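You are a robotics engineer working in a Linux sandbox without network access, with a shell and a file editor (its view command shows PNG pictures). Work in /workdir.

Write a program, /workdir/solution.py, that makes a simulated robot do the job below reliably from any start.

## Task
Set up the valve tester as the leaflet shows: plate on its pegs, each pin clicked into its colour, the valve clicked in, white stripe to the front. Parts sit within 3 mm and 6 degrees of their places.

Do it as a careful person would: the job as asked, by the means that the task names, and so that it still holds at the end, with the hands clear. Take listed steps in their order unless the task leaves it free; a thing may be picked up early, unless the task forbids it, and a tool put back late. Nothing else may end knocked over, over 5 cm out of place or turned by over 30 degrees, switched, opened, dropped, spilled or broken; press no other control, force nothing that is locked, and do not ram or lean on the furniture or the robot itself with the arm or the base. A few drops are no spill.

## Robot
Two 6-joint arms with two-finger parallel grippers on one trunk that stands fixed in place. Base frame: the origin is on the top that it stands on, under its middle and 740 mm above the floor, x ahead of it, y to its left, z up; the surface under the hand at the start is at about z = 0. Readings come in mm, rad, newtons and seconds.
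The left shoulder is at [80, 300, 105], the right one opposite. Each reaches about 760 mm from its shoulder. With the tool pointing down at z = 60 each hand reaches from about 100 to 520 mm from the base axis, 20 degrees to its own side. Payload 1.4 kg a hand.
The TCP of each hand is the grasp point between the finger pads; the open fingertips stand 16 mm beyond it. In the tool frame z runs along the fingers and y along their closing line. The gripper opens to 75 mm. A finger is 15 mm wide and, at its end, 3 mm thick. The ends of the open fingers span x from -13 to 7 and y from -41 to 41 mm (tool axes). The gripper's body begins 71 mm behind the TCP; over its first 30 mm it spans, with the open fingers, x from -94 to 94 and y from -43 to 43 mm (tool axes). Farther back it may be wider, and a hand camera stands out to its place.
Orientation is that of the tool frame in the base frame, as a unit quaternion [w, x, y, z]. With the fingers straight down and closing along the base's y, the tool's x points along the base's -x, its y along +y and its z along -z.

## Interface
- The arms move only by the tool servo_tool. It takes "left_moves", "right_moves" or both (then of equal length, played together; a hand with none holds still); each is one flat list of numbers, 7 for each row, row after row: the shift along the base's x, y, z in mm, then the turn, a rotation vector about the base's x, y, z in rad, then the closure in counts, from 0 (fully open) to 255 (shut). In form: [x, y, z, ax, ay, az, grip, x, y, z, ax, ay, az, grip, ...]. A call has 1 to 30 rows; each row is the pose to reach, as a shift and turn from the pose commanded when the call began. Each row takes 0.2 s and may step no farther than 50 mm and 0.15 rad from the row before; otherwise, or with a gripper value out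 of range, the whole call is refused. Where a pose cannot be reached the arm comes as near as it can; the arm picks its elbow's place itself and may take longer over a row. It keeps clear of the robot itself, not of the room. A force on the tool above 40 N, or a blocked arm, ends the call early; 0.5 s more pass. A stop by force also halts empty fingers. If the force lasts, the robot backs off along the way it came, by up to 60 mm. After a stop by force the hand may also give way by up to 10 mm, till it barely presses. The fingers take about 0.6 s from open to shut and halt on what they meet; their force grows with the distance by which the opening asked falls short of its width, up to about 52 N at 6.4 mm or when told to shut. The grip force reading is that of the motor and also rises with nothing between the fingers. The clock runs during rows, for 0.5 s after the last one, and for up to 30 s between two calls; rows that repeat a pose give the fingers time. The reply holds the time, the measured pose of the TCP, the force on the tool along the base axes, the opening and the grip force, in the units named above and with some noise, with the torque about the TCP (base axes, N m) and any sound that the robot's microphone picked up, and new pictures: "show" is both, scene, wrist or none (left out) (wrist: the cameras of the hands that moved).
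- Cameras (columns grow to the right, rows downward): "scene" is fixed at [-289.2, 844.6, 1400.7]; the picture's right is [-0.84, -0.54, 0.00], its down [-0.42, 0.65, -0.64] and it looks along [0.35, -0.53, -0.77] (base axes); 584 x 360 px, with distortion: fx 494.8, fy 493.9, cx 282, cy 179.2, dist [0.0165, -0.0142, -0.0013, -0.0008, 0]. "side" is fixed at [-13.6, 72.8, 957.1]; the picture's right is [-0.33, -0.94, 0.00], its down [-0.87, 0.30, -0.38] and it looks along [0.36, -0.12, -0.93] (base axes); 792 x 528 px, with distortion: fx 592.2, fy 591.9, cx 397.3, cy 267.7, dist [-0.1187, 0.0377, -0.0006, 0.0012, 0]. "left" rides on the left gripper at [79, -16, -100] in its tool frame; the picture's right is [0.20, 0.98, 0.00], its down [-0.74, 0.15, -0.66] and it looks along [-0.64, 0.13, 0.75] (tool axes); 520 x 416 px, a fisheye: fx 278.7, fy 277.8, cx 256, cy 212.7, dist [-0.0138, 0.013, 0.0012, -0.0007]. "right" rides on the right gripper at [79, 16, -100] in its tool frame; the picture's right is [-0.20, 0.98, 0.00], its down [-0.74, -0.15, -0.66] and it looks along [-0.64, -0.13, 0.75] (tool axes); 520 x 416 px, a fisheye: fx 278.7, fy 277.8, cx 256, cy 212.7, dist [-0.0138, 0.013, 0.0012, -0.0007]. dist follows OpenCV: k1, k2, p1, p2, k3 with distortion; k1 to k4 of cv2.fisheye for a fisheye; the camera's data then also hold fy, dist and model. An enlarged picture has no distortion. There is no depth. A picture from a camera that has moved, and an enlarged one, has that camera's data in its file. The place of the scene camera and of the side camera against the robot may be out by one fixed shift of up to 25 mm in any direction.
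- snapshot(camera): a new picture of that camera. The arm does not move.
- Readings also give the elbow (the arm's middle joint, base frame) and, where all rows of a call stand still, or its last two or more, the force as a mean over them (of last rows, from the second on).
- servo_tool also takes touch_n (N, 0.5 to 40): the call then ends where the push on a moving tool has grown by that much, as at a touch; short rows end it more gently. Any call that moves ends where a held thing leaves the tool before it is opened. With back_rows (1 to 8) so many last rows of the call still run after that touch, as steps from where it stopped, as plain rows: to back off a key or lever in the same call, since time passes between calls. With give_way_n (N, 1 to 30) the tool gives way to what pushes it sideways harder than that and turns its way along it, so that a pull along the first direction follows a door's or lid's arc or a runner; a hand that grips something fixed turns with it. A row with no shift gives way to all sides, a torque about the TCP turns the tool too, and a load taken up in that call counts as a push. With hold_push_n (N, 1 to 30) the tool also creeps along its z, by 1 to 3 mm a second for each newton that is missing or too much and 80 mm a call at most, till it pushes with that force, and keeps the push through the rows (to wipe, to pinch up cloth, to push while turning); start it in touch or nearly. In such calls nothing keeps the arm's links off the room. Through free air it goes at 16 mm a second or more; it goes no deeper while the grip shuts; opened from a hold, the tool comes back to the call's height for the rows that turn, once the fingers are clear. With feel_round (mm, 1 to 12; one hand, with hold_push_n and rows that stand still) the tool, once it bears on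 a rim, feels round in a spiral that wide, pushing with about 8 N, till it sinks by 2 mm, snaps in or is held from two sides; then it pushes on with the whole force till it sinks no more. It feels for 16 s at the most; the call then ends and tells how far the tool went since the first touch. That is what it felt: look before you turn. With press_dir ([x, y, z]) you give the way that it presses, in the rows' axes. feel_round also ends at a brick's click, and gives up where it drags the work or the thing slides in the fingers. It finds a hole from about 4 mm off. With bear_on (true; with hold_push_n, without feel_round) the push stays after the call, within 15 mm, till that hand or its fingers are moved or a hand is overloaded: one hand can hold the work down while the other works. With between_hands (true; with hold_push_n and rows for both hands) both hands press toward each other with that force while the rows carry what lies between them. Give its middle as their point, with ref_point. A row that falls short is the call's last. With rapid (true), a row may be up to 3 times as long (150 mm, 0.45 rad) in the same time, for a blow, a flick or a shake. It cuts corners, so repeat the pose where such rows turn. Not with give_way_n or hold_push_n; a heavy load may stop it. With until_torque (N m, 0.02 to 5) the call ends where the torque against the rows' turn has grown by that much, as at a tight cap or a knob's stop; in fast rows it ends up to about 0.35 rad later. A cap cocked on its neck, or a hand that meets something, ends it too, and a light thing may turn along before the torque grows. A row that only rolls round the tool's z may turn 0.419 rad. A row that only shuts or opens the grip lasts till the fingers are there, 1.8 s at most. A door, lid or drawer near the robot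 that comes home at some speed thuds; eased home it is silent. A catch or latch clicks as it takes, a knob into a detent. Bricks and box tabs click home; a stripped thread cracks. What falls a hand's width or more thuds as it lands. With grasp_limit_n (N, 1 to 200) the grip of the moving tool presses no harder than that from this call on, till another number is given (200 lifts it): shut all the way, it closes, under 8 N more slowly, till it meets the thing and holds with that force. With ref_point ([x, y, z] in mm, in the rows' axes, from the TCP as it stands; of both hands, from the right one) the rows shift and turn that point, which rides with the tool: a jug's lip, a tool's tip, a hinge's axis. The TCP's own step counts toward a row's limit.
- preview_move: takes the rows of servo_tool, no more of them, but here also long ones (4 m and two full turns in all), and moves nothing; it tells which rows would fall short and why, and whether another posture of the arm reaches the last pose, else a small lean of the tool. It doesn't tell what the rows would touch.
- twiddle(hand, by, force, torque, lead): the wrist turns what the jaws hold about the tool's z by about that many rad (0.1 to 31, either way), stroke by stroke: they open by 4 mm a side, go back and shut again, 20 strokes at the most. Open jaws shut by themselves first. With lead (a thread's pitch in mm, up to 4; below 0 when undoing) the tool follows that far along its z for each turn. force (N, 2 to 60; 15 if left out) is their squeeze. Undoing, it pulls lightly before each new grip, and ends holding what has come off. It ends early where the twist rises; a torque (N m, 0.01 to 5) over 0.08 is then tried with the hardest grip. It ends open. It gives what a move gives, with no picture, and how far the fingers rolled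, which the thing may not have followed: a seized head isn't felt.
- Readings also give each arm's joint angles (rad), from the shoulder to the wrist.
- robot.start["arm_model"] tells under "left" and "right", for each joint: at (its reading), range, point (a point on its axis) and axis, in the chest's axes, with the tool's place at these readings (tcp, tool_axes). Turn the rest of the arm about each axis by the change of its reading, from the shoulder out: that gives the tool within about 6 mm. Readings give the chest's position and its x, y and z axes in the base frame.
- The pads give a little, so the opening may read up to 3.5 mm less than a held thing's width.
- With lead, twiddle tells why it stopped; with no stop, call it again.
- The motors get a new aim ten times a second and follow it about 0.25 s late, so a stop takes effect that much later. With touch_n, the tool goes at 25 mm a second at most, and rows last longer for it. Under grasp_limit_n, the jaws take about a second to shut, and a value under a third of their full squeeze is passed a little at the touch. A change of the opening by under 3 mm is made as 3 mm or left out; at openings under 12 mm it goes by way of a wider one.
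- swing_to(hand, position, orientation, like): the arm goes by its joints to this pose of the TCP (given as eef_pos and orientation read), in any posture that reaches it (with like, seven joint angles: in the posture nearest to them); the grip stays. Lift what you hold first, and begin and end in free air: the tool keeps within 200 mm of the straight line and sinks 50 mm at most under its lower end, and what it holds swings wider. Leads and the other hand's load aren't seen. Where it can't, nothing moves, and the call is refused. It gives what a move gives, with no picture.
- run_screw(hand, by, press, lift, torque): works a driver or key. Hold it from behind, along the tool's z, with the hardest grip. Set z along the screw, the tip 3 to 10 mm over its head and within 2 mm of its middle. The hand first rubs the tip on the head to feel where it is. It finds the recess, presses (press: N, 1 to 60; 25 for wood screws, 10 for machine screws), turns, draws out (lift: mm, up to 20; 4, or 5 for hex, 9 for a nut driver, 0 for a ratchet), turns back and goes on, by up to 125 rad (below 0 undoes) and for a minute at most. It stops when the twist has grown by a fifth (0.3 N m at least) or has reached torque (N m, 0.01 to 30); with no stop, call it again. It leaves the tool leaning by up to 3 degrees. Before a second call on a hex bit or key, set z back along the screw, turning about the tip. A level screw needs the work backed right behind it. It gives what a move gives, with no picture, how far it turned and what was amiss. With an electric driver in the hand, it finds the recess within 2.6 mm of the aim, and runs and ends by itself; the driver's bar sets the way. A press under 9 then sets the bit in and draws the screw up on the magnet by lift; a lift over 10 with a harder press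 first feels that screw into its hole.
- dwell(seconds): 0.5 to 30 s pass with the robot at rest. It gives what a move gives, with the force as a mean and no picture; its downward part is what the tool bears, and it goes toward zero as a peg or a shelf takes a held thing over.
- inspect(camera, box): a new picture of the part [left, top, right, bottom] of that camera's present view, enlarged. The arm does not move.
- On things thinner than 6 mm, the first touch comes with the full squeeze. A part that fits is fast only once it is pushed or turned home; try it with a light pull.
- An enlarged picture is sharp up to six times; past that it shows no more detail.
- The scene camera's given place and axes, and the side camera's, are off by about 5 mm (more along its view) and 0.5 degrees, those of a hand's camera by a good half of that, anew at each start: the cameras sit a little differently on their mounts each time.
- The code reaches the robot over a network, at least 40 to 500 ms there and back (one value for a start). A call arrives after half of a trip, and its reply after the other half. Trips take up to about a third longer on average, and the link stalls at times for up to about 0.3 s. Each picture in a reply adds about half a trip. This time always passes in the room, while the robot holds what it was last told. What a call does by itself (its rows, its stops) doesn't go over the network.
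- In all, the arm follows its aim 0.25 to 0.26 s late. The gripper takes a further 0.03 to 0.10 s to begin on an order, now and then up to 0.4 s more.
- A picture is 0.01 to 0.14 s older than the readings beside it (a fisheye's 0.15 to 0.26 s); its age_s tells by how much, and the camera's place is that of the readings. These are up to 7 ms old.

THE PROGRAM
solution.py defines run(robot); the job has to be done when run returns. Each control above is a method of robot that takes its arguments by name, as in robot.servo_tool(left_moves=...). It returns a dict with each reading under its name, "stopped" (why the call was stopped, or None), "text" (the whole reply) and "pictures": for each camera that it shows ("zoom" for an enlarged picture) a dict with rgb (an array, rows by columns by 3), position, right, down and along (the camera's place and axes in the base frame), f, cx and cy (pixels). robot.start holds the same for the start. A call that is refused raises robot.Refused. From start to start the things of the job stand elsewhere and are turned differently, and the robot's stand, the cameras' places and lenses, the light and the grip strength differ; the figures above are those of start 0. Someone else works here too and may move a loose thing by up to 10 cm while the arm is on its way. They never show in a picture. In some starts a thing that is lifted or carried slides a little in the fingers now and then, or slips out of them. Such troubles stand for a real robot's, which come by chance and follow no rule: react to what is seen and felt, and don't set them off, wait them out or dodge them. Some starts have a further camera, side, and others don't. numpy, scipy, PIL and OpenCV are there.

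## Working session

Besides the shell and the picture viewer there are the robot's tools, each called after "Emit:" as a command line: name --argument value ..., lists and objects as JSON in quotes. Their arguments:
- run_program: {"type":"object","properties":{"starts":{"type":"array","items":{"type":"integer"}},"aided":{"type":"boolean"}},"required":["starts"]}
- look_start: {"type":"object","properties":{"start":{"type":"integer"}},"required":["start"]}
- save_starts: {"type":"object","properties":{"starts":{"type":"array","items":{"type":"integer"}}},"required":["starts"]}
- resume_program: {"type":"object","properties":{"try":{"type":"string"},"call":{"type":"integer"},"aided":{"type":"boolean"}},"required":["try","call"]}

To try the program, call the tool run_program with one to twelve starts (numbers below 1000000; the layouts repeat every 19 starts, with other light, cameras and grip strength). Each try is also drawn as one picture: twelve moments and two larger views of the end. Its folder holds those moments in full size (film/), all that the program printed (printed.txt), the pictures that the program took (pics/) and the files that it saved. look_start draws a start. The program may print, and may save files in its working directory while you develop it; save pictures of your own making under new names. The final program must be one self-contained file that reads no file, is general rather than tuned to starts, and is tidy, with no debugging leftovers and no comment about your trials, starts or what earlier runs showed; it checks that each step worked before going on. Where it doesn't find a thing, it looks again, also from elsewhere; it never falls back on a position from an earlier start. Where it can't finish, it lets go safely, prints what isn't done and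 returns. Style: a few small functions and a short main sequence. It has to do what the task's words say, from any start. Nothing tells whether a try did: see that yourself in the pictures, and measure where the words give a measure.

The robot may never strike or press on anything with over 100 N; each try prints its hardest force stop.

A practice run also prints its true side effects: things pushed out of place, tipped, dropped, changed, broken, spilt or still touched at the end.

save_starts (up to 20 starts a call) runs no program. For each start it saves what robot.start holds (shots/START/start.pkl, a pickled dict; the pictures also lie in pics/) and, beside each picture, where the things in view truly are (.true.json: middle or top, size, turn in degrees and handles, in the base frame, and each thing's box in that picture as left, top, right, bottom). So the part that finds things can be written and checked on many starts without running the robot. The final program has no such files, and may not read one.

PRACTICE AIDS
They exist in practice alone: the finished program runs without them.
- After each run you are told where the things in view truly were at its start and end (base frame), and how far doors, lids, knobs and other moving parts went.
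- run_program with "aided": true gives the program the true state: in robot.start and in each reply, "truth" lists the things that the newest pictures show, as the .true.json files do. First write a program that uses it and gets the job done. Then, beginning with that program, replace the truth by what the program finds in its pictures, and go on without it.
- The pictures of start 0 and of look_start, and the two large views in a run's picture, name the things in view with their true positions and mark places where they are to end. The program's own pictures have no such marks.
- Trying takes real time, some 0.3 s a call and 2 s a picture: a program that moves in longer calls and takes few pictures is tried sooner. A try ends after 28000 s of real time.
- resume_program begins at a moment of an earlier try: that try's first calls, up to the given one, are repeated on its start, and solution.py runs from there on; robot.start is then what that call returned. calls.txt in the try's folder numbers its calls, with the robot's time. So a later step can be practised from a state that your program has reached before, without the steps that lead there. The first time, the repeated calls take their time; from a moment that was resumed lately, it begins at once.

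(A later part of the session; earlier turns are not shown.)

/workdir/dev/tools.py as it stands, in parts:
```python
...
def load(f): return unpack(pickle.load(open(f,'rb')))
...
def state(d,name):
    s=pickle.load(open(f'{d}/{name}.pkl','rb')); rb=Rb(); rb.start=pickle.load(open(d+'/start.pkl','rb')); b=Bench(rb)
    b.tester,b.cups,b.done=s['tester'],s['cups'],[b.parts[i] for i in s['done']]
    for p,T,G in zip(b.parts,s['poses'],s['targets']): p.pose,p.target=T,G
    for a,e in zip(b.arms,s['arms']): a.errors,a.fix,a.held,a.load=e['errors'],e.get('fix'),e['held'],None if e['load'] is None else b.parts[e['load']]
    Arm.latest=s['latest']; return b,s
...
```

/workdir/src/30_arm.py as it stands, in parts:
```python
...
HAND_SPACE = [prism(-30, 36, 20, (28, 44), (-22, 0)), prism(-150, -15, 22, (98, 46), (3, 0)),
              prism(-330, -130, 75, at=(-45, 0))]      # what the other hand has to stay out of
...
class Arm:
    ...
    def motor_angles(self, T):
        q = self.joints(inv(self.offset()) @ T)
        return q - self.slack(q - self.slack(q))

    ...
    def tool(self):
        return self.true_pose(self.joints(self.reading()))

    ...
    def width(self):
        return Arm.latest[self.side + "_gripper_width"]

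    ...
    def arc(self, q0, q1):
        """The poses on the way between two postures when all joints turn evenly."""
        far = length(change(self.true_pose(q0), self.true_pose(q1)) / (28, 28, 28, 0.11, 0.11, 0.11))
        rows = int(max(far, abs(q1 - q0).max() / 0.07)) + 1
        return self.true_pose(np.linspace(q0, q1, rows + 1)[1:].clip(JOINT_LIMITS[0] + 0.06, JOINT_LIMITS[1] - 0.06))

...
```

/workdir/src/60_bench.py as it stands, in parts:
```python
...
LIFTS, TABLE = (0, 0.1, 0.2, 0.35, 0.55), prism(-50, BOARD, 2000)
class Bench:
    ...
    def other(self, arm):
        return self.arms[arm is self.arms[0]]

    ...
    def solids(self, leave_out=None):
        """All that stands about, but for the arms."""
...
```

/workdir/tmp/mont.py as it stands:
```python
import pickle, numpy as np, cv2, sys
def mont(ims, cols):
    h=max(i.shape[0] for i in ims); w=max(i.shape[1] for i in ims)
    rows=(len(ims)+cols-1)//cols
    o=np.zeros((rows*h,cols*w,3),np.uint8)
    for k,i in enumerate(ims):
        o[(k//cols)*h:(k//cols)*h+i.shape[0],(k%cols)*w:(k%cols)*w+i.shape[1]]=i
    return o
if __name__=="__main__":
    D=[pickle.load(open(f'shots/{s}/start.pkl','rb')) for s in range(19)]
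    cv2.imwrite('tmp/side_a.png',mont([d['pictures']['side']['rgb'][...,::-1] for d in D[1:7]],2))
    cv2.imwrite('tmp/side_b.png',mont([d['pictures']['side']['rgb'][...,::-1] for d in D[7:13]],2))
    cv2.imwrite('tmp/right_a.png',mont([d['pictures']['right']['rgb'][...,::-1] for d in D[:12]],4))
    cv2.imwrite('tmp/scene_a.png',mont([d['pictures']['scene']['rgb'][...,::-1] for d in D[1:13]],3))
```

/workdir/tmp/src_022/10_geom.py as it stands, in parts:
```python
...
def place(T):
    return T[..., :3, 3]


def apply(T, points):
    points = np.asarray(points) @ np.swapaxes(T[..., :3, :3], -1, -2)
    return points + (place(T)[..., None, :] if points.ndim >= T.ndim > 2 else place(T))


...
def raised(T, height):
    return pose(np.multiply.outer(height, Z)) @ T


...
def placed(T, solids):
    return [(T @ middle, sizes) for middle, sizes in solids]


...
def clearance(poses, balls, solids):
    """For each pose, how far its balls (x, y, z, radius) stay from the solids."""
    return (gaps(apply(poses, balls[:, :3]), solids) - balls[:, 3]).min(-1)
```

View /workdir/tmp/a.png

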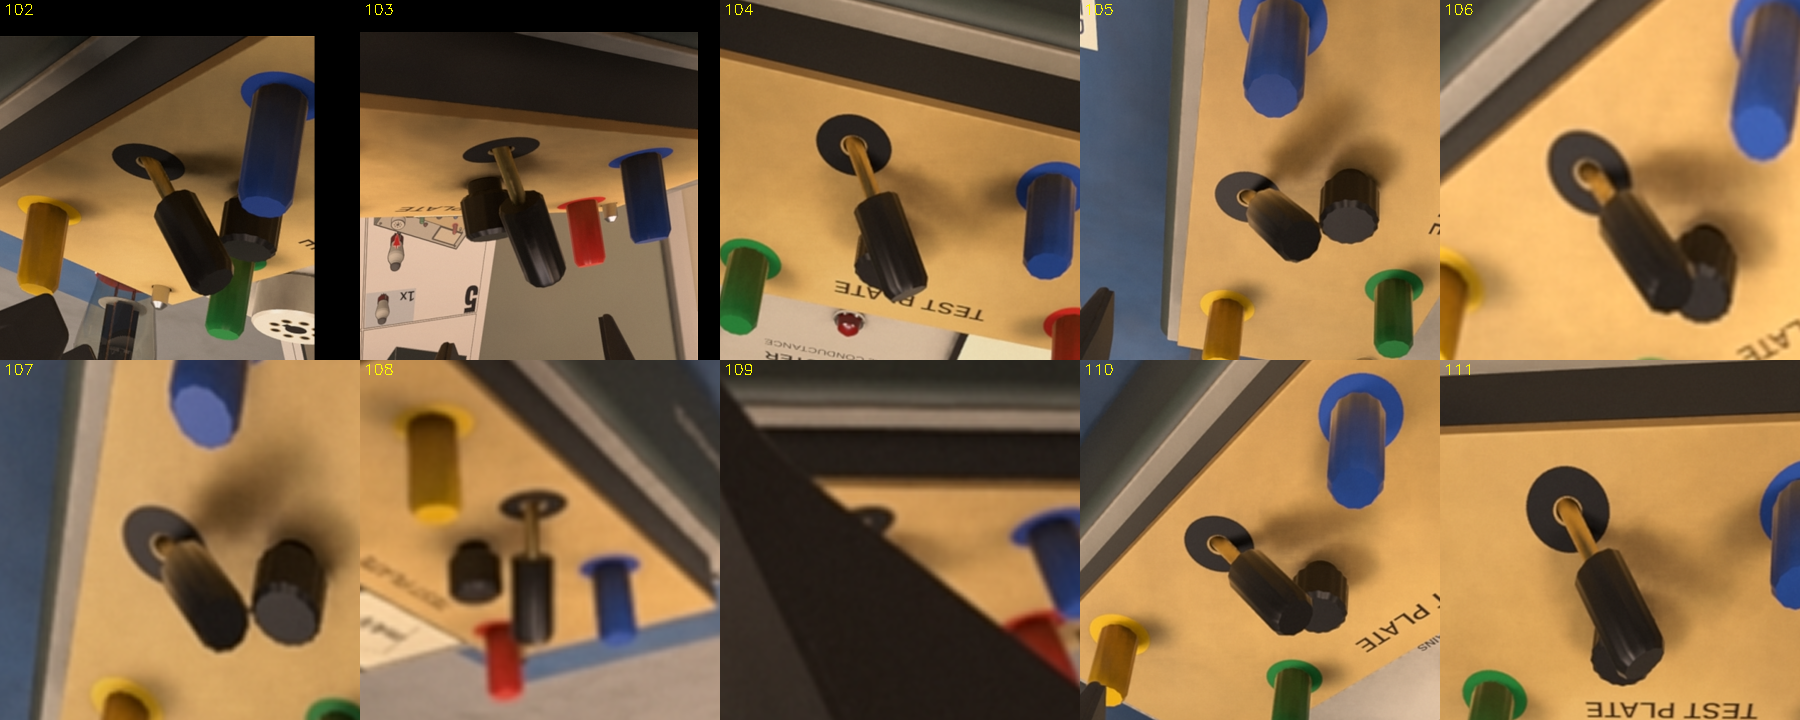

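```bash
cd /workdir && grep -v "preview ref" runs/025_start215/out.txt | sed -n '/===== red/,/===== yellow/p' | cut -c1-180 | head -50; grep -v "preview ref" runs/025_start210/out.txt | grep -B8 -A6 "no free way" | cut -c1-180;  grep -v "preview ref" runs/025_start213/out.txt | grep -B8 -A3 "falls short" | cut -c1-330
```

```text
[216 490s] ===== red pin
[221 508s]   STUDY red pin v59 0.80 [ 304.7 -199.6   30.2] z-axis [ -0.   0. 100.] hd -0
[228 508s] plan red pin 0.3s right tool z [ 37.  21. -91.] x [-78. -45. -42.] grip [-3.6 -2.1 25. ] rest None
[228 508s] -- pick
   [229 520s] r n3 [0. 0. 0.]  pos [ 288.4 -238.5  137.3] F [-1.   0.6 -1.1] w 20.5  
[233 526s]   fit look_again [61] 0.83 moved [-0.9  2.2  0.1 -0.  -0.  -0. ]
[239 535s]   fit look_again [62] 0.83 moved [-0.1 -0.2  0.2 -0.  -0.   0. ]
   [242 541s] r n3 [0. 0. 0.] {'grasp_limit_n': 200} pos [ 290.5 -209.7   50. ] F [0.2 1.  3.3] w 10.8  
   [244 545s] r n3 [0. 0. 0.] {'grasp_limit_n': 200} pos [ 289.4 -209.8   78.1] F [ 0.3  0.5 -2.3] w 10.8  
[244 545s] -- insert
   [246 550s] l n3 [0. 0. 0.]  pos [297.7 211.9 223.3] F [1.3 1.5 1.6] w 74.7  
[248 553s] TROUBLE no free way for the right arm
[248 553s] -- back_off
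[251 561s] -- insert
[253 564s] TROUBLE no free way for the right arm
[253 564s] -- back_off
[256 572s] -- insert
[258 576s] TROUBLE no free way for the right arm
[258 576s] -- back_off
[260 583s] -- lay_down
[267 593s] -- let_go
   [268 595s] r n3 [0. 0. 0.]  pos [ 289.9 -210.1   46.9] F [-0.7  0.   2. ] w 33.8  
   [273 608s] r n3 [0. 0. 0.]  pos [ 228.2 -226.   168.4] F [1.  0.1 2.4] w 75.0  
[276 614s]   STUDY red pin v66 0.75 [ 304.2 -197.4   29.8] z-axis [  0.  -0. 100.] hd -0
[283 614s] plan red pin 0.3s right tool z [-11.  41. -91.] x [ 23. -88. -42.] grip [ 1.1 -4.1 25. ] rest None
[283 614s] -- pick
   [284 626s] r n3 [0. 0. 0.]  pos [ 299.9 -244.7  119.7] F [-2.1 -0.1 -0.6] w 20.8  
[291 636s]   fit look_again [68] 0.84 moved [-0.8  1.   1.1 -0.  -0.   0. ]
[294 640s]   fit look_again [69] 0.77 moved [-0.1  0.2  0.5  0.  -0.   0. ]
   [297 646s] r n3 [0. 0. 0.] {'grasp_limit_n': 200} pos [ 290.2 -211.7   52.6] F [ 0.5 -1.2  1.8] w 10.8  
   [299 650s] r n3 [0. 0. 0.] {'grasp_limit_n': 200} pos [ 291.3 -211.7   82. ] F [ 1.  -0.4 -2.7] w 10.8  
[299 650s] -- insert
[302 656s] TROUBLE no free way for the right arm
[302 656s] -- back_off
[305 664s] -- insert
[307 667s] TROUBLE no free way for the right arm
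[307 667s] GAVE UP red pin
[307 667s] -- back_off
[309 674s] -- lay_down
[315 684s]      blocked at [1.2 0.6 9.4]
[319 691s]      blocked at [ 1.4  0.8 19. ]
[319 691s] -- let_go
   [320 693s] r n3 [0. 0. 0.]  pos [ 292.6 -211.    67.8] F [0.1 0.4 1.7] w 33.8  
[323 703s] ===== yellow pin
[259 476s] -- pick
   [260 489s] r n3 [0. 0. 0.]  pos [ 295.3 -230.1  152.3] F [0.7 1.  0.2] w 20.7  
[264 495s]   fit look_again [64] 0.84 moved [-2.1  3.  -0.2  0.  -0.  -0. ]
[267 498s]   fit look_again [65] 0.84 moved [-0.7  0.2  0.6 -0.   0.  -0. ]
   [270 503s] r n3 [0. 0. 0.] {'grasp_limit_n': 200} pos [ 288.6 -194.    62.9] F [-0.2 -0.8  2.8] w 10.9  
   [272 507s] r n3 [0. 0. 0.] {'grasp_limit_n': 200} pos [ 287.2 -195.1   91.9] F [ 0.2 -0.6 -2.1] w 10.9  
[272 507s] -- insert
   [274 512s] l n3 [0. 0. 0.]  pos [308.7 192.6 225.9] F [2.  0.2 2.7] w 74.8  
[276 514s] TROUBLE no free way for the right arm
[276 514s] -- back_off
[279 521s] -- insert
[283 531s] -- line_up
[286 533s]   fit measure ['l69 0.99 [ 0.8 -0.5 -0.4]', 'r70 0.98 [0.4 0.2 0. ]'] 0.65 moved [-1.2 -0.6  1.9 -0.6  0.8  0. ]
[286 533s]   fit measure better 0.70 moved [-1.6 -0.7  2.2 -0.5  0.5  0.1]
[286 533s]      off [-3.3 -1.6 29.7 -1.9  1.6  0.5]
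[292 519s]   fit look_again [74] 0.79 moved [-0.6  0.4  0.1 -0.  -0.   0.1]
[301 532s]      blocked at [3.3 0.3 3.2]
[310 546s]      blocked at [3.5 1.3 2.9]
[320 561s]      blocked at [3.7 0.1 2.5]
   [321 563s] r n3 [0. 0. 0.] {'grasp_limit_n': 20} pos [ 265.1 -161.1   33.9] F [-2.3  1.   5.3] w 11.5  
   [323 567s] r n3 [0. 0. 0.] {'grasp_limit_n': 200} pos [ 259.5 -163.8   57.8] F [ 1.  -0.5 -2.5] w 11.0  
[323 567s] -- insert
   [327 576s] r n30 [  56.9 -125.1  175.8]  pos [ 261.4 -164.4   72.1] F [-1.2 -0.9 -3.2] w 11.0  {'proached as far as the arm can': 'row 1 (row 1: the arm would meet the other arm; short by 5.0 mm and 0.052 rad)'}
[327 576s] TROUBLE the right arm falls short
[327 576s] -- back_off
   [328 576s] r n7 [ 0.   0.1 30. ]  pos [ 261.6 -164.1   73.1] F [-0.6 -0.5 -3.2] w 11.0  {'proached as far as the arm can': 'row 1 (row 1: the arm would meet the other arm; short by 3.0 mm and 0.0 rad)'}
[330 584s] -- insert
```

```bash
cd /workdir && cat > tmp/x11.py <<'E'
exec(open('/workdir/dev/tools.py').read())
for d,n in (('025_start215','trouble248'),('025_start215','trouble253'),('025_start215','trouble302'),('025_start210','trouble276'),('025_start213','trouble327')):
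    b,s=state('/workdir/runs/'+d,n); side,goal=s['go']; arm=b.arms[side=='right']; o=b.other(arm); arm.fix=None
    balls=arm.balls(arm.width()); balls=np.r_[balls,np.c_[apply(arm.held,arm.load.balls[:,:3]),arm.load.balls[:,3]]]
    hs=placed(o.tool(),HAND_SPACE); solids=[*b.solids(),*hs,TABLE]
    print(d,n,'tool',place(arm.tool()),arm.tool()[:3,2],'goal',place(goal),goal[:3,2],'other',place(o.tool()),o.tool()[:3,2],'elbows',s['latest']['left_elbow'],s['latest']['right_elbow'])
    print('  q',arm.motor_angles(arm.tool()),arm.motor_angles(goal),'other q',o.motor_angles(o.tool()))
    hts=np.arange(0,121,12)
    print('  goal clear',clearance(raised(goal,hts),balls,solids),clearance(raised(goal,hts),balls,hs))
    q0,q1=arm.motor_angles(np.array([arm.tool(),goal]))
    for l0,l1 in ((0,0),(.2,.2),(.55,.55),(.55,.1)):
        ps=[q0,q0-l0*np.eye(6)[1],q1-l1*np.eye(6)[1],q1]; path=np.vstack([arm.arc(a,c) for a,c in zip(ps,ps[1:])])
        print('  ',l0,l1,'room',clearance(path,balls,b.solids()).min(),'hand',clearance(path,balls,hs).min())
E
python3 tmp/x11.py
```

```text
025_start215 trouble248 tool [ 298.84 -199.94   96.51] [ 0.35  0.21 -0.91] goal [352.21  93.19 187.9 ] [ 0.3   0.3  -0.91] other [302.36 217.73 219.49] [ 0.38 -0.67 -0.63] elbows [-21.0, 295.9, 348.9] [14.8, -315.8, 359.9]
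  q [ 0.35 -0.26  2.18  0.85  0.07  0.09] [ 0.91  0.9   0.24  1.6  -0.05 -0.18] other q [ 0.05 -0.4   1.91  1.14 -0.83 -0.83]
  goal clear [20.49 16.65 12.93 13.63 18.5  24.42 30.38 36.57 43.14 47.91 51.76] [20.49 16.65 12.93 13.63 18.5  24.42 30.38 36.57 43.14 47.91 51.76]
   0 0 room -14.9456787109375 hand 17.898841857910156
   0.2 0.2 room -14.9456787109375 hand 4.342430114746094
   0.55 0.55 room -14.9456787109375 hand 4.342430114746094
   0.55 0.1 room -14.9456787109375 hand 4.342430114746094
025_start215 trouble253 tool [ 297.28 -200.29   99.22] [ 0.36  0.21 -0.91] goal [352.21  93.19 187.9 ] [ 0.3   0.3  -0.91] other [248.1  177.14 236.16] [ 0.73 -0.42 -0.53] elbows [-86.1, 400.1, 280.9] [11.0, -318.0, 358.9]
  q [ 0.35 -0.28  2.19  0.85  0.07  0.09] [ 0.91  0.9   0.24  1.6  -0.05 -0.18] other q [-0.6  -0.84  2.15  0.82  0.01  0.11]
  goal clear [14.85 11.39 12.59 18.01 26.1  34.31 30.53 29.56 31.57 36.22 42.91] [14.85 11.39 12.59 18.01 26.1  34.31 30.53 29.56 31.57 36.22 42.91]
   0 0 room -14.9456787109375 hand 24.60723114013672
   0.2 0.2 room -14.9456787109375 hand 10.156982421875
   0.55 0.55 room -14.9456787109375 hand 10.156982421875
   0.55 0.1 room -14.9456787109375 hand 23.427391052246094
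025_start215 trouble302 tool [ 303.91 -199.77   97.65] [-0.12  0.4  -0.91] goal [354.63  93.04 187.44] [ 0.11  0.41 -0.91] other [236.2  185.36 223.72] [ 0.78 -0.45 -0.44] elbows [-108.9, 417.9, 242.0] [76.9, -296.0, 368.7]
  q [ 0.24 -0.01  1.95  1.28  0.44  1.51] [0.88 0.9  0.24 1.63 0.18 0.33] other q [-0.61 -1.02  2.31  0.74  0.01  0.11]
  goal clear [32.44 38.3  44.06 49.85 53.39 54.95 58.38 63.46 69.32 75.19 78.56] [32.44 38.3  44.06 49.85 53.39 54.95 58.38 63.46 69.32 75.19 78.56]
   0 0 room -16.90630340576172 hand 52.75358581542969
   0.2 0.2 room -16.90630340576172 hand 28.161029815673828
   0.55 0.55 room -16.90630340576172 hand 28.161029815673828
   0.55 0.1 room -16.90630340576172 hand 30.018402099609375
025_start210 trouble276 tool [ 269.32 -207.67   95.63] [ 0.41 -0.01 -0.91] goal [335.12  84.3  187.17] [ 0.37  0.21 -0.9 ] other [298.76 189.38 220.88] [ 0.45 -0.73 -0.52] elbows [-56.0, 304.8, 331.0] [0.0, -332.2, 353.9]
  q [ 0.49 -0.34  2.21  0.82 -0.19 -0.4 ] [ 0.99  0.74  0.52  1.39 -0.18 -0.4 ] other q [-0.05 -0.54  2.08  0.81 -0.77 -0.65]
  goal clear [-7.39 -3.47  6.28 14.62 13.83 12.83 11.91 15.47 22.41 31.33 36.46] [-7.39 -3.47  6.28 14.62 13.83 12.83 11.91 15.47 22.41 31.33 36.46]
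   0 0 room 20.3980712890625 hand -5.77044677734375
   0.2 0.2 room 34.300254821777344 hand -5.77044677734375
   0.55 0.55 room 34.300254821777344 hand -5.77044677734375
   0.55 0.1 room 34.300254821777344 hand -5.77044677734375
025_start213 trouble327 tool [ 254.36 -161.73   68.55] [ 0.49 -0.16 -0.86] goal [349.35 -19.56 179.29] [-0.23  0.79 -0.56] other [237.63  36.74 188.3 ] [ 0.8  -0.21 -0.56] elbows [46.8, 346.9, 360.0] [45.1, -333.0, 363.0]
  q [ 1.14 -0.21  2.44  0.87 -0.57  1.67] [0.48 0.28 1.43 1.13 0.91 1.22] other q [-1.3  -0.26  1.98  0.7   0.76  0.74]
  goal clear [35.37 36.76 38.12 38.45 37.98 38.97 41.83 44.15 46.41 51.34 53.87] [35.37 36.76 38.12 38.45 37.98 38.97 41.83 44.15 46.41 51.34 53.87]
   0 0 room -22.86507797241211 hand -28.565467834472656
   0.2 0.2 room 17.190345764160156 hand -18.921861114501954
   0.55 0.55 room 33.74985122680664 hand 16.834396362304688
   0.55 0.1 room 33.43669509887695 hand -20.724561157226564
```

```bash
cd /workdir && grep -v "preview ref" runs/025_start216/out.txt | sed -n '/===== plate/,$p' | cut -c1-180 | head -24;  grep -v "preview ref" runs/025_start219/out.txt | sed -n '/===== valve/,$p' | grep -v "better" | cut -c1-190
```

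```text
[44 88s] ===== plate
[49 110s]   STUDY plate v21 0.98 [291.2 300.1   7.6] z-axis [  2.  -1. 100.] hd 5
[61 110s] plan plate 0.2s left tool z [  2. -33. -94.] x [ -9.  94. -33.] grip [ 0.   2.9 22.1] rest None
[61 110s] -- pick
   [62 121s] l n3 [0. 0. 0.]  pos [252.5 291.3 246.8] F [0.5 0.  0.9] w 34.2  
[66 130s]   fit look_again [23] 0.07 moved [-1.8 -0.5  0.7  0.   0.1 -0.4]
[69 133s]   fit look_again [24] 0.10 moved [-2.7 -2.4  2.  -0.2  0.  -1.2]
[69 133s] TROUBLE the plate is not where it was
[69 133s] -- back_off
   [74 145s] l n3 [0. 0. 0.]  pos [231.3 312.9 247.9] F [-0.7  0.4  1.7] w 74.9  
[77 148s]   STUDY plate v25 0.42 [205.1 280.5   8.7] z-axis [  1.  -1. 100.] hd 5
[81 155s]   seen plate v27 0.75 [205.4 278.4   7.6] z-axis [  0.  -1. 100.] hd 4
[81 155s] survey (30, 250) 13.0s cups [(295, -221), (244, -197), (242, -147), (246, -248), (294, -171)]
[81 155s] TROUBLE the left camera has nowhere to look from
[81 155s] -- back_off
[83 174s] TROUBLE the left camera has nowhere to look from
[83 174s] -- back_off
[85 176s] TROUBLE the left camera has nowhere to look from
[85 176s] -- back_off
[87 178s] TROUBLE the left camera has nowhere to look from
[87 178s] GAVE UP plate
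[87 178s] -- back_off
[89 180s] TROUBLE plate
[89 180s] -- back_off
[619 936s] ===== valve
   [622 946s] r n3 [0. 0. 0.]  pos [ 301.9 -265.1  215.9] F [ 0.5  0.1 -1.9] w 75.0  
[625 950s]   STUDY valve v138 0.68 [ 364.9 -250.4   28. ] z-axis [  1.   1. 100.] hd 25
[625 950s] plan valve 0.1s right tool z [ 38.  31. -87.] x [-67. -56. -49.] grip [-4.9 -1.3 91.9] rest None
[625 950s] -- pick
   [626 956s] r n3 [0. 0. 0.]  pos [ 345.2 -302.4  195.8] F [-2.9  2.2 -3.1] w 64.0  
[630 960s]   fit look_again [140] 0.60 moved [-0.3  2.6 -0.8  0.5 -1.2  1.2]
[638 971s]   fit look_again [141] 0.63 moved [ 0.2 -0.1 -0.4 -0.2  0.2  0.2]
   [641 976s] r n3 [0. 0. 0.] {'grasp_limit_n': 200} pos [ 367.2 -254.1  121.5] F [-1.5 -0.3  1.7] w 24.8  
   [643 979s] r n3 [0. 0. 0.] {'grasp_limit_n': 200} pos [ 364.6 -254.1  152.5] F [-2.4  0.7 -2.6] w 24.8  
[643 979s] -- insert
   [646 987s] r n3 [-0.1 -0.  12. ]  pos [ 365.2 -254.1  167.2] F [-0.1 -0.7  1.1] w 0.0 stopped in row 3 (right hand): the held thing left the tool; the commanded pose is now the measured o
[646 987s] TROUBLE the right arm stopped: stopped in row 3 (right hand): the held thing left the tool; the commanded pose is now the measured one
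[646 987s] -- back_off
   [651 999s] r n3 [0. 0. 0.]  pos [ 297.4 -268.   218.1] F [ 1.  -1.7  1.8] w 75.0  
[654 1003s]   STUDY valve v143 0.60 [ 381.7 -249.6   35.7] z-axis [100.   1.  -8.] hd 1
[654 1003s] plan valve 0.5s right tool z [ 58.   1. -82.] x [-82.  -1. -58.] grip [-6.1  0.  50.9] rest [ 415.1 -231.9   27. ]
[654 1003s] -- pick
   [655 1010s] r n3 [0. 0. 0.]  pos [ 347.3 -299.   189.6] F [-2.3  0.6 -1.9] w 64.0  
[660 1018s]   fit look_again [145] 0.43 moved [-1.5  4.1 -1.  -0.   1.5 -0.2]
[663 1020s]   fit look_again [146] 0.56 moved [ 1.2  1.4 -0.9 -0.1  0.5 -0.9]
   [666 1026s] r n3 [0. 0. 0.] {'grasp_limit_n': 20} pos [ 441.8 -248.7   39.1] F [-2.2  0.   1.5] w 40.7  
   [668 1030s] r n3 [0. 0. 0.] {'grasp_limit_n': 200} pos [ 436.4 -250.2   62.3] F [ 0.4  0.2 -2.5] w 40.0  
[668 1030s] -- lay_down
[684 1055s] -- let_go
   [685 1056s] r n3 [0. 0. 0.]  pos [ 419.  -287.6   33.8] F [-1.2  0.5  1.4] w 65.1  
   [691 1072s] r n3 [0. 0. 0.]  pos [ 388.2 -326.6  191.4] F [ 0.2  1.  -1.7] w 75.0  
[694 1079s]   STUDY valve v147 0.56 [ 415.2 -234.    25.6] z-axis [   4. -100.    8.] hd -88
[694 1079s] plan valve 0.1s right tool z [ -4.  43. -90.] x [-2. 90. 43.] grip [-6.9  0.  60. ] rest None
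[694 1079s] -- pick
   [695 1085s] r n3 [0. 0. 0.]  pos [ 375.2 -235.3  174. ] F [ 1.  -0.2  1.8] w 64.0  
[700 1092s]   fit look_again [149] 0.54 moved [-0.8  2.2  0.3 -0.2 -0.1 -0.7]
[703 1095s]   fit look_again [150] 0.54 moved [ 0.6  1.3 -0.2  0.3  0.   0.1]
   [706 1101s] r n3 [0. 0. 0.] {'grasp_limit_n': 20} pos [ 422.5 -297.2   39.9] F [-4.4  0.1  1.5] w 40.7  
   [708 1105s] r n3 [0. 0. 0.] {'grasp_limit_n': 200} pos [ 421.8 -296.4   67.7] F [-0.6  0.  -2.6] w 40.2  
[708 1105s] -- insert
[713 1120s] -- line_up
[719 1126s]   fit measure ['l153 0.79 [ 0.4  0.5 -0.3]', 'r154 0.80 [-0.9 -1.6 -1.1]'] 0.38 moved [ 0.4 -0.8  0.3 -0.3 -0.9  0.4]
[719 1126s]      off [-1.2 -6.  25.7 -1.4  0.1  0.1]
[723 1130s]   fit measure ['l155 0.65 [-0.7  0.9  0.4]', 'r156 0.61 [-0.1  1.1 -0.9]'] 0.43 moved [-0.9 -2.3 -0.4 -0.5 -0.4  0.2]
[723 1130s]      off [-2.  -1.8 14.1 -0.5  0.1  0.5]
[727 1134s]   fit measure ['l157 0.68 [-0.3 -0.2 -0. ]', 'r158 0.68 [-0.5 -0.7  0.7]'] 0.47 moved [ 0.2 -0.3 -0.6  0.1 -0.6  0.2]
[727 1134s]      off [ 0.8 -0.1 17.8 -0.  -0.4  0.3]
[734 1144s]      blocked at [0.8 2.1 8.3]
[736 1144s]   fit measure ['l159 0.60 [-0.4  0.9  0.5]', 'r160 0.65 [ 0.   0.7 -1.3]'] 0.45 moved [ 0.  -0.9 -0.9 -0.2  0.3 -0.1]
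[736 1144s]      off [ 1.4  4.1  8.4  2.5 -0.1 -0.7]
[737 1149s] -- line_up
[742 1153s]   fit measure ['l161 0.79 [-0.   0.1  0.2]', 'r162 0.74 [1.2 1.  0.5]'] 0.46 moved [ 0.  -0.1  0.3  0.2 -0.1  0. ]
[742 1153s]      off [-0.7  0.2 26.5 -0.1  0.   0. ]
[746 1156s]   fit measure ['l163 0.65 [-0.7  0.8  0.5]', 'r164 0.70 [-0.1  0.6 -0.9]'] 0.50 moved [-0.1  0.1 -0.   0.5 -0.2  0. ]
[746 1156s]      off [ 0.2  0.3 14.8  0.4 -0.3  0. ]
[751 1160s]   fit measure ['l165 0.55 [-0.2  0.1  1.9]', 'r166 0.59 [-0.9  1.5  1.3]'] 0.44 moved [-0.  -0.5 -0.3 -0.5 -0.1  0.1]
[751 1160s]      off [ 0.6 -3.5  0.3 -3.   0.9 -0. ]
[751 1160s] -- let_go
   [752 1163s] r n3 [0. 0. 0.]  pos [ 372.5 -256.7   93.3] F [-0.1 -1.4  0.7] w 75.0  
[756 1166s]   fit in_place [167, 168] 0.44 moved [ 1.3 -1.2 -1.5 -0.6  0.4 -0.1]
[756 1166s] inserted  [ 1.3 -1.2 -1.5 -0.6  0.4 -0.1]
[762 1184s]   STUDY valve v169 0.63 [ 366.6 -246.3   29.4] z-axis [ -0.   1. 100.] hd -116
[762 1184s] plan valve 0.0s right tool z [ 49. -43. -76.] x [-58.  50. -65.] grip [-1.8 -6.6 91.1] rest None
[762 1184s] -- pick
   [763 1189s] r n3 [0. 0. 0.]  pos [ 315.5 -218.2  185.8] F [-1.7 -2.9 -1.7] w 64.0  
[767 1194s]   fit look_again [171] 0.65 moved [-0.7 -1.5 -1.1 -0.5 -0.1  0.3]
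[772 1200s]   fit look_again [172] 0.68 moved [ 0.3  0.9 -0.5 -0.1 -0.2 -0.2]
   [775 1204s] r n3 [0. 0. 0.] {'grasp_limit_n': 200} pos [ 366.1 -242.7  119.2] F [2.6 0.5 1.9] w 24.8  
   [777 1208s] r n3 [0. 0. 0.] {'grasp_limit_n': 200} pos [ 363.6 -243.4  149.7] F [ 0.2 -0.9 -2.8] w 24.8  
[777 1208s] -- insert
[781 1220s] -- line_up
[786 1226s]   fit measure ['l175 0.87 [ 0.3 -0.  -0.1]', 'r176 0.85 [-1.4 -0.2  1.1]'] 0.58 moved [ 0.2 -0.3  0.2 -0.2  0.3 -0.3]
[786 1226s]      off [ 1.4 -1.6 26.9 -0.1  0.1 -0.6]
[789 1228s]   fit measure ['l177 0.84 [-0.3  0.4  0.1]', 'r178 0.58 [-0.7 -0.6  1.4]'] 0.58 moved [-0.1 -0.   0.1  0.  -0.1  0.1]
[789 1228s]      off [-0.  -2.1 17.9 -0.4  0.2 -0.2]
[793 1233s]   fit measure ['l179 0.81 [ 0.4 -0.4 -0.2]', 'r180 0.60 [-0.5 -1.1  0.7]'] 0.60 moved [-0.2 -0.3 -0.  -0.1  0.1 -0.1]
[793 1233s]      off [ 0.1 -1.3 17.9 -0.3 -0.1 -0.4]
[799 1239s]   fit measure ['l181 0.83 [ 0.4 -0.4  0.2]', 'r182 0.66 [ 0.7 -1.9  0.5]'] 0.60 moved [ 0.2 -0.3  0.   0.2 -0.2  0. ]
[799 1239s]      off [-0.5  1.  18.2  0.3 -0.2  0. ]
[810 1253s]      blocked at [-0.5  1.1  4.1]
[823 1264s]   fit measure ['l183 0.38 [ 1.8  1.5 -0.4]', 'r184 0.40 [-0.7  0.7 -0.4]'] 0.55 moved [-0.3  0.4  0.1 -0.3  0.2 -0.1]
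[823 1264s]      off [-1.3  1.6 10.6  0.   0.5 -0.6]
[824 1269s] -- line_up
[828 1272s]   fit measure ['l185 0.86 [ 0.8 -0.  -0.3]', 'r186 0.85 [ 0.5 -0.7  0.9]'] 0.57 moved [ 0.1 -0.2 -0.2 -0.2  0.  -0. ]
[828 1272s]      off [-0.8 -1.3 27.3 -0.7  0.   0. ]
[831 1274s]   fit measure ['l187 0.84 [-0.3  0.1  0. ]', 'r188 0.65 [-0.4 -0.6  0.8]'] 0.58 moved [ 0.   0.   0.2  0.1  0.  -0.1]
[831 1274s]      off [ 0.8 -0.6 19.2 -0.  -0.2 -0.3]
[836 1280s]   fit measure ['l189 0.78 [ 0.4 -0.5 -0.1]', 'r190 0.59 [-0.9 -1.   0.8]'] 0.59 moved [-0.  -0.6 -0.3 -0.1 -0.1  0. ]
[836 1280s]      off [ 0.5 -0.5 17.   0.1 -0.2 -0. ]
[847 1294s]      blocked at [-0.8  0.8  3.5]
[862 1308s]   fit measure ['l191 0.41 [ 0.2  1.1 -0.2]', 'r192 0.38 [-0.3  1.2 -0.3]'] 0.58 moved [-0.2 -0.6  0.3  0.3 -0.1 -0. ]
[862 1308s]      off [-1.3  1.5 11.1  0.7  0.1 -0.4]
[863 1312s] -- line_up
[867 1315s]   fit measure ['l193 0.82 [ 0.7  0.1 -0.3]', 'r194 0.82 [-0.9  0.1  1.5]'] 0.59 moved [-0.1  0.3  0.2 -0.1  0.1 -0.1]
[867 1315s]      off [ 2.  -0.3 26.4 -0.2  0.  -0.2]
[871 1319s]   fit measure ['l195 0.80 [ 0.3 -0.3 -0. ]', 'r196 0.55 [ 0.2 -1.   0.8]'] 0.56 moved [ 0.1 -0.   0.   0.2 -0.1  0. ]
[871 1319s]      off [ 0.9 -0.8 16.5 -0.  -0.6 -0.4]
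[876 1325s]   fit measure ['l197 0.83 [ 0.4 -0.3 -0.2]', 'r198 0.60 [-0.4 -1.1  0.8]'] 0.59 moved [-0.1 -0.5  0.3 -0.1  0.1 -0.1]
[876 1325s]      off [-0.1 -0.3 17.9 -0.2  0.2 -0.2]
[887 1338s]      blocked at [-0.4 -0.4  3.9]
[900 1350s]   fit measure ['l199 0.40 [-0.1  0.8  0.1]', 'r200 0.41 [ 0.   0.2 -0.9]'] 0.55 moved [-0.1  0.2 -0.2 -0.5  0.1 -0. ]
[900 1350s]      off [-0.7  0.9 10.5 -0.1  0.1 -0.1]
[901 1355s] -- line_up
[905 1358s]   fit measure ['l201 0.84 [ 0.6 -0.3 -0.1]', 'r202 0.91 [ 0.8 -1.3  0.8]'] 0.56 moved [ 0.1  0.3  0.2 -0.1 -0.1 -0. ]
[905 1358s]      off [-1.7 -0.3 26.4 -0.3  0.1 -0.1]
[909 1361s]   fit measure ['l203 0.82 [ 0.4 -0.4 -0.2]', 'r204 0.61 [-0.4 -1.   0.9]'] 0.58 moved [ 0.  -0.3 -0.1  0.1 -0.1  0. ]
[909 1361s]      off [ 0.  -0.6 17.8 -0.2 -0.2 -0. ]
[921 1376s]      blocked at [-0.1 -0.2  3.5]
[936 1390s]   fit measure ['l205 0.42 [ 0.5  0.1 -0.1]', 'r206 0.41 [-0.7 -0.7  0.5]'] 0.55 moved [-0.  -0.  -0.1  0.2 -0.  -0.1]
[936 1390s]      off [-1.1  0.8 10.7  1.  -0.1 -0. ]
[937 1395s] TROUBLE the valve does not find its way in
[937 1395s] -- back_off
[939 1400s] -- lay_down
[946 1414s] -- let_go
   [947 1416s] r n3 [0. 0. 0.]  pos [ 366.8 -242.3  119.4] F [-0.2 -0.5  0.5] w 61.7  
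   [952 1427s] r n3 [0. 0. 0.]  pos [ 277.8 -292.7  220.3] F [1.  1.8 1.9] w 74.8  
[955 1432s]   STUDY valve v207 0.63 [ 367.7 -246.6   28.9] z-axis [  0.   0. 100.] hd -117
[955 1432s] plan valve 0.1s right tool z [ 27. -42. -86.] x [-48.  72. -50.] grip [-2.6 -4.4 91.9] rest None
[955 1432s] -- pick
   [956 1438s] r n3 [0. 0. 0.]  pos [ 316.8 -214.2  197.7] F [-0.4 -2.5 -1.6] w 63.7  
[960 1442s]   fit look_again [209] 0.61 moved [-0.2 -0.5 -0.8 -0.4  0.2  0.2]
[963 1445s]   fit look_again [210] 0.62 moved [ 0.1  1.1 -0.8  0.   0.1  0.2]
   [966 1450s] r n3 [0. 0. 0.] {'grasp_limit_n': 200} pos [ 370.3 -242.   119. ] F [-1.1 -1.6  1.1] w 24.9  
   [968 1453s] r n3 [0. 0. 0.] {'grasp_limit_n': 200} pos [ 370.1 -241.9  152.2] F [-1.6 -1.9 -2.9] w 24.5  
[968 1453s] -- insert
[972 1466s] -- line_up
[976 1470s]   fit measure ['l213 0.80 [-0.   0.6  0.2]', 'r214 0.56 [-0.5  0.5  1. ]'] 0.34 moved [ 0.5 -0.1  1.7 -0.6 -0.3  0.5]
[976 1470s]      off [-0.1 -0.8 20.2 -0.4 -0.3  0.7]
[979 1473s]   fit measure ['l215 0.79 [-0.2  0.4  0.2]', 'r216 0.55 [ 0.2  0.1 -0.6]'] 0.58 moved [-0.2  0.4  0.1  0.1  0.2 -0. ]
[979 1473s]      off [-0.5  0.6 18.7  0.1 -0.2  0.3]
[991 1488s]      blocked at [-0.3  0.7  3.6]
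[1006 1501s]   fit measure ['l217 0.41 [ 0.2 -0.5 -0.5]', 'r218 0.28 [ 0.1 -0.7 -1.4]'] 0.55 moved [ 0.1 -0.6  0.2  1.1 -0.9  0.2]
[1006 1501s]      off [-0.5 -0.8 10.7  1.2 -0.9 -0.4]
[1007 1506s] -- line_up
[1011 1509s]   fit measure ['l219 0.66 [0.1 0.5 0.2]', 'r220 0.72 [ 0.9 -0.5 -0.8]'] 0.58 moved [-0.   0.3 -0.1 -0.1  0.2  0. ]
[1011 1509s]      off [-0.3  2.1 26.3  0.1  0.4  0.4]
[1015 1512s]   fit measure ['l221 0.75 [-0.1  0.7  0.1]', 'r222 0.54 [-0.1 -0.4  0.8]'] 0.57 moved [ 0.   0.  -0.1 -0.1 -0.   0.1]
[1015 1512s]      off [ 1.9 -0.6 17.7 -0.3 -0.3  0.3]
[1019 1517s]   fit measure ['l223 0.76 [-0.2  0.5  0.2]', 'r224 0.54 [-0.2  0.9 -0.4]'] 0.56 moved [-0.   0.2  0.4  0.1  0.1  0. ]
[1019 1517s]      off [ 0.7 -0.5 18.5 -0.  -0.2  0.4]
[1023 1522s]   fit measure ['l225 0.69 [-0.1  0.8  0.3]', 'r226 0.49 [-0.4 -0.3  0.5]'] 0.59 moved [-0.3  0.  -0.   0.2 -0.2  0.2]
[1023 1522s]      off [-0.1  0.5 15.2  0.3  0.2  0.3]
[1031 1534s]      blocked at [-0.4  1.7  5.7]
[1032 1537s] -- line_up
[1036 1540s]   fit measure ['l227 0.71 [0.  0.6 0.1]', 'r228 0.69 [ 0.  -0.7  0.7]'] 0.56 moved [ 0.3 -0.  -0.2 -0.6  0.4  0.1]
[1036 1540s]      off [-1.  -0.9 27.2 -0.7  0.6  0.2]
[1039 1542s]   fit measure ['l229 0.79 [-0.1  0.7  0.2]', 'r230 0.51 [ 0.2 -0.  -0.9]'] 0.57 moved [-0.2 -0.4 -0.2  0.1 -0.1  0.1]
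[1039 1542s]      off [-0.9 -1.  19.2 -0.4  0.1  0.2]
[1043 1547s]   fit measure ['l231 0.75 [-0.3  0.7  0.2]', 'r232 0.54 [ 0.6 -0.2 -0.9]'] 0.56 moved [ 0.2 -0.  -0.1  0.  -0.   0.1]
[1043 1547s]      off [-0.1 -0.  17.9 -0.  -0.2  0.8]
[1054 1561s]      blocked at [-0.5  0.4  4.2]
[1069 1575s]   fit measure ['l233 0.55 [0.1 0.8 0.1]', 'r234 0.97 [-1.6  1.7  1.2]'] 0.28 moved [ 0.9  1.7  2.5  1.5 -0.9 -0. ]
[1069 1575s]      off [ 3.9 -4.9 12.9  1.4 -2.8  0.5]
[1070 1579s] -- line_up
[1075 1583s]   fit measure ['l235 0.40 [-0.3  0.5  0.2]', 'r236 0.96 [ 0.4 -1.   0.7]'] 0.28 moved [ 0.2  0.4 -0.3  0.8 -0.5 -0.1]
[1075 1583s]      off [ 0.7  1.  25.9  0.6 -0.8 -0.1]
[1080 1588s]   fit measure ['l237 0.45 [-0.4  0.5 -0.1]', 'r238 0.97 [-0.6 -0.2  0.4]'] 0.27 moved [ 0.1  0.3 -0.4  0.3  0.1 -0.2]
[1080 1588s]      off [ 3.8  3.7 19.3  2.6 -2.5  0.4]
[1084 1593s]   fit measure ['l239 0.42 [-0.1 -0.7 -0.5]', 'r240 0.96 [ 0.3 -0.1  0.9]'] 0.29 moved [-0.4 -0.3 -1.   0.5  0.1 -0.4]
[1084 1593s]      off [-1.3  0.9 11.4 -0.   1.  -0.3]
[1088 1597s]   fit measure ['l241 0.48 [-0.3  0.8 -0. ]', 'r242 0.97 [-0.1 -0.3  0.6]'] 0.29 moved [ 0.3  0.3 -0.3  0.3 -0.2 -0.1]
[1088 1597s]      off [-0.   1.7 18.3  0.4 -0.1 -0.4]
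[1092 1602s]   fit measure ['l243 0.42 [-0.2  0.7  0.3]', 'r244 0.96 [-0.2 -0.7  0.4]'] 0.30 moved [ 0.1  0.1 -0.5  0.   0.1 -0.1]
[1092 1602s]      off [-0.2 -0.5 16.7 -0.3  0.  -0. ]
[1111 1622s]   fit measure ['l245 0.51 [-0.2  0.8  0.2]', 'r246 0.96 [-0.3  0.2  0.5]'] 0.19 moved [ 0.8  0.9  1.6  0.5 -0.3 -0. ]
[1111 1622s] TROUBLE the valve is not to be made out in the fingers
[1111 1622s] -- back_off
[1114 1635s] -- insert
   [1117 1647s] r n25 [-12.5 131.8  94.1]  pos [ 366.4 -106.3  261.3] F [3.8 2.4 4.3] w 24.6  {'proached as far as the arm can': 'row 25 (row 25: joint 4 at its end (1 is at the shoulder); s
[1118 1647s] -- line_up
[1122 1652s]   fit measure ['l249 0.84 [-0.5  0.5 -0.2]', 'r250 0.96 [ 0.3  0.3 -0. ]'] 0.21 moved [-0.6 -0.6 -1.9 -0.4  0.3 -0. ]
[1122 1652s] TROUBLE the valve is not to be made out in the fingers
[1122 1652s] GAVE UP valve
[1122 1652s] -- back_off
[1124 1660s] -- lay_down
[1132 1674s] -- let_go
   [1133 1675s] r n3 [0. 0. 0.]  pos [ 372.5 -241.9  126.6] F [0.6 0.4 1.2] w 61.7  {'heard': 'thud'}
[1136 1684s] -- back_off
[1138 1686s] end; pictures 250 cpu 226
```

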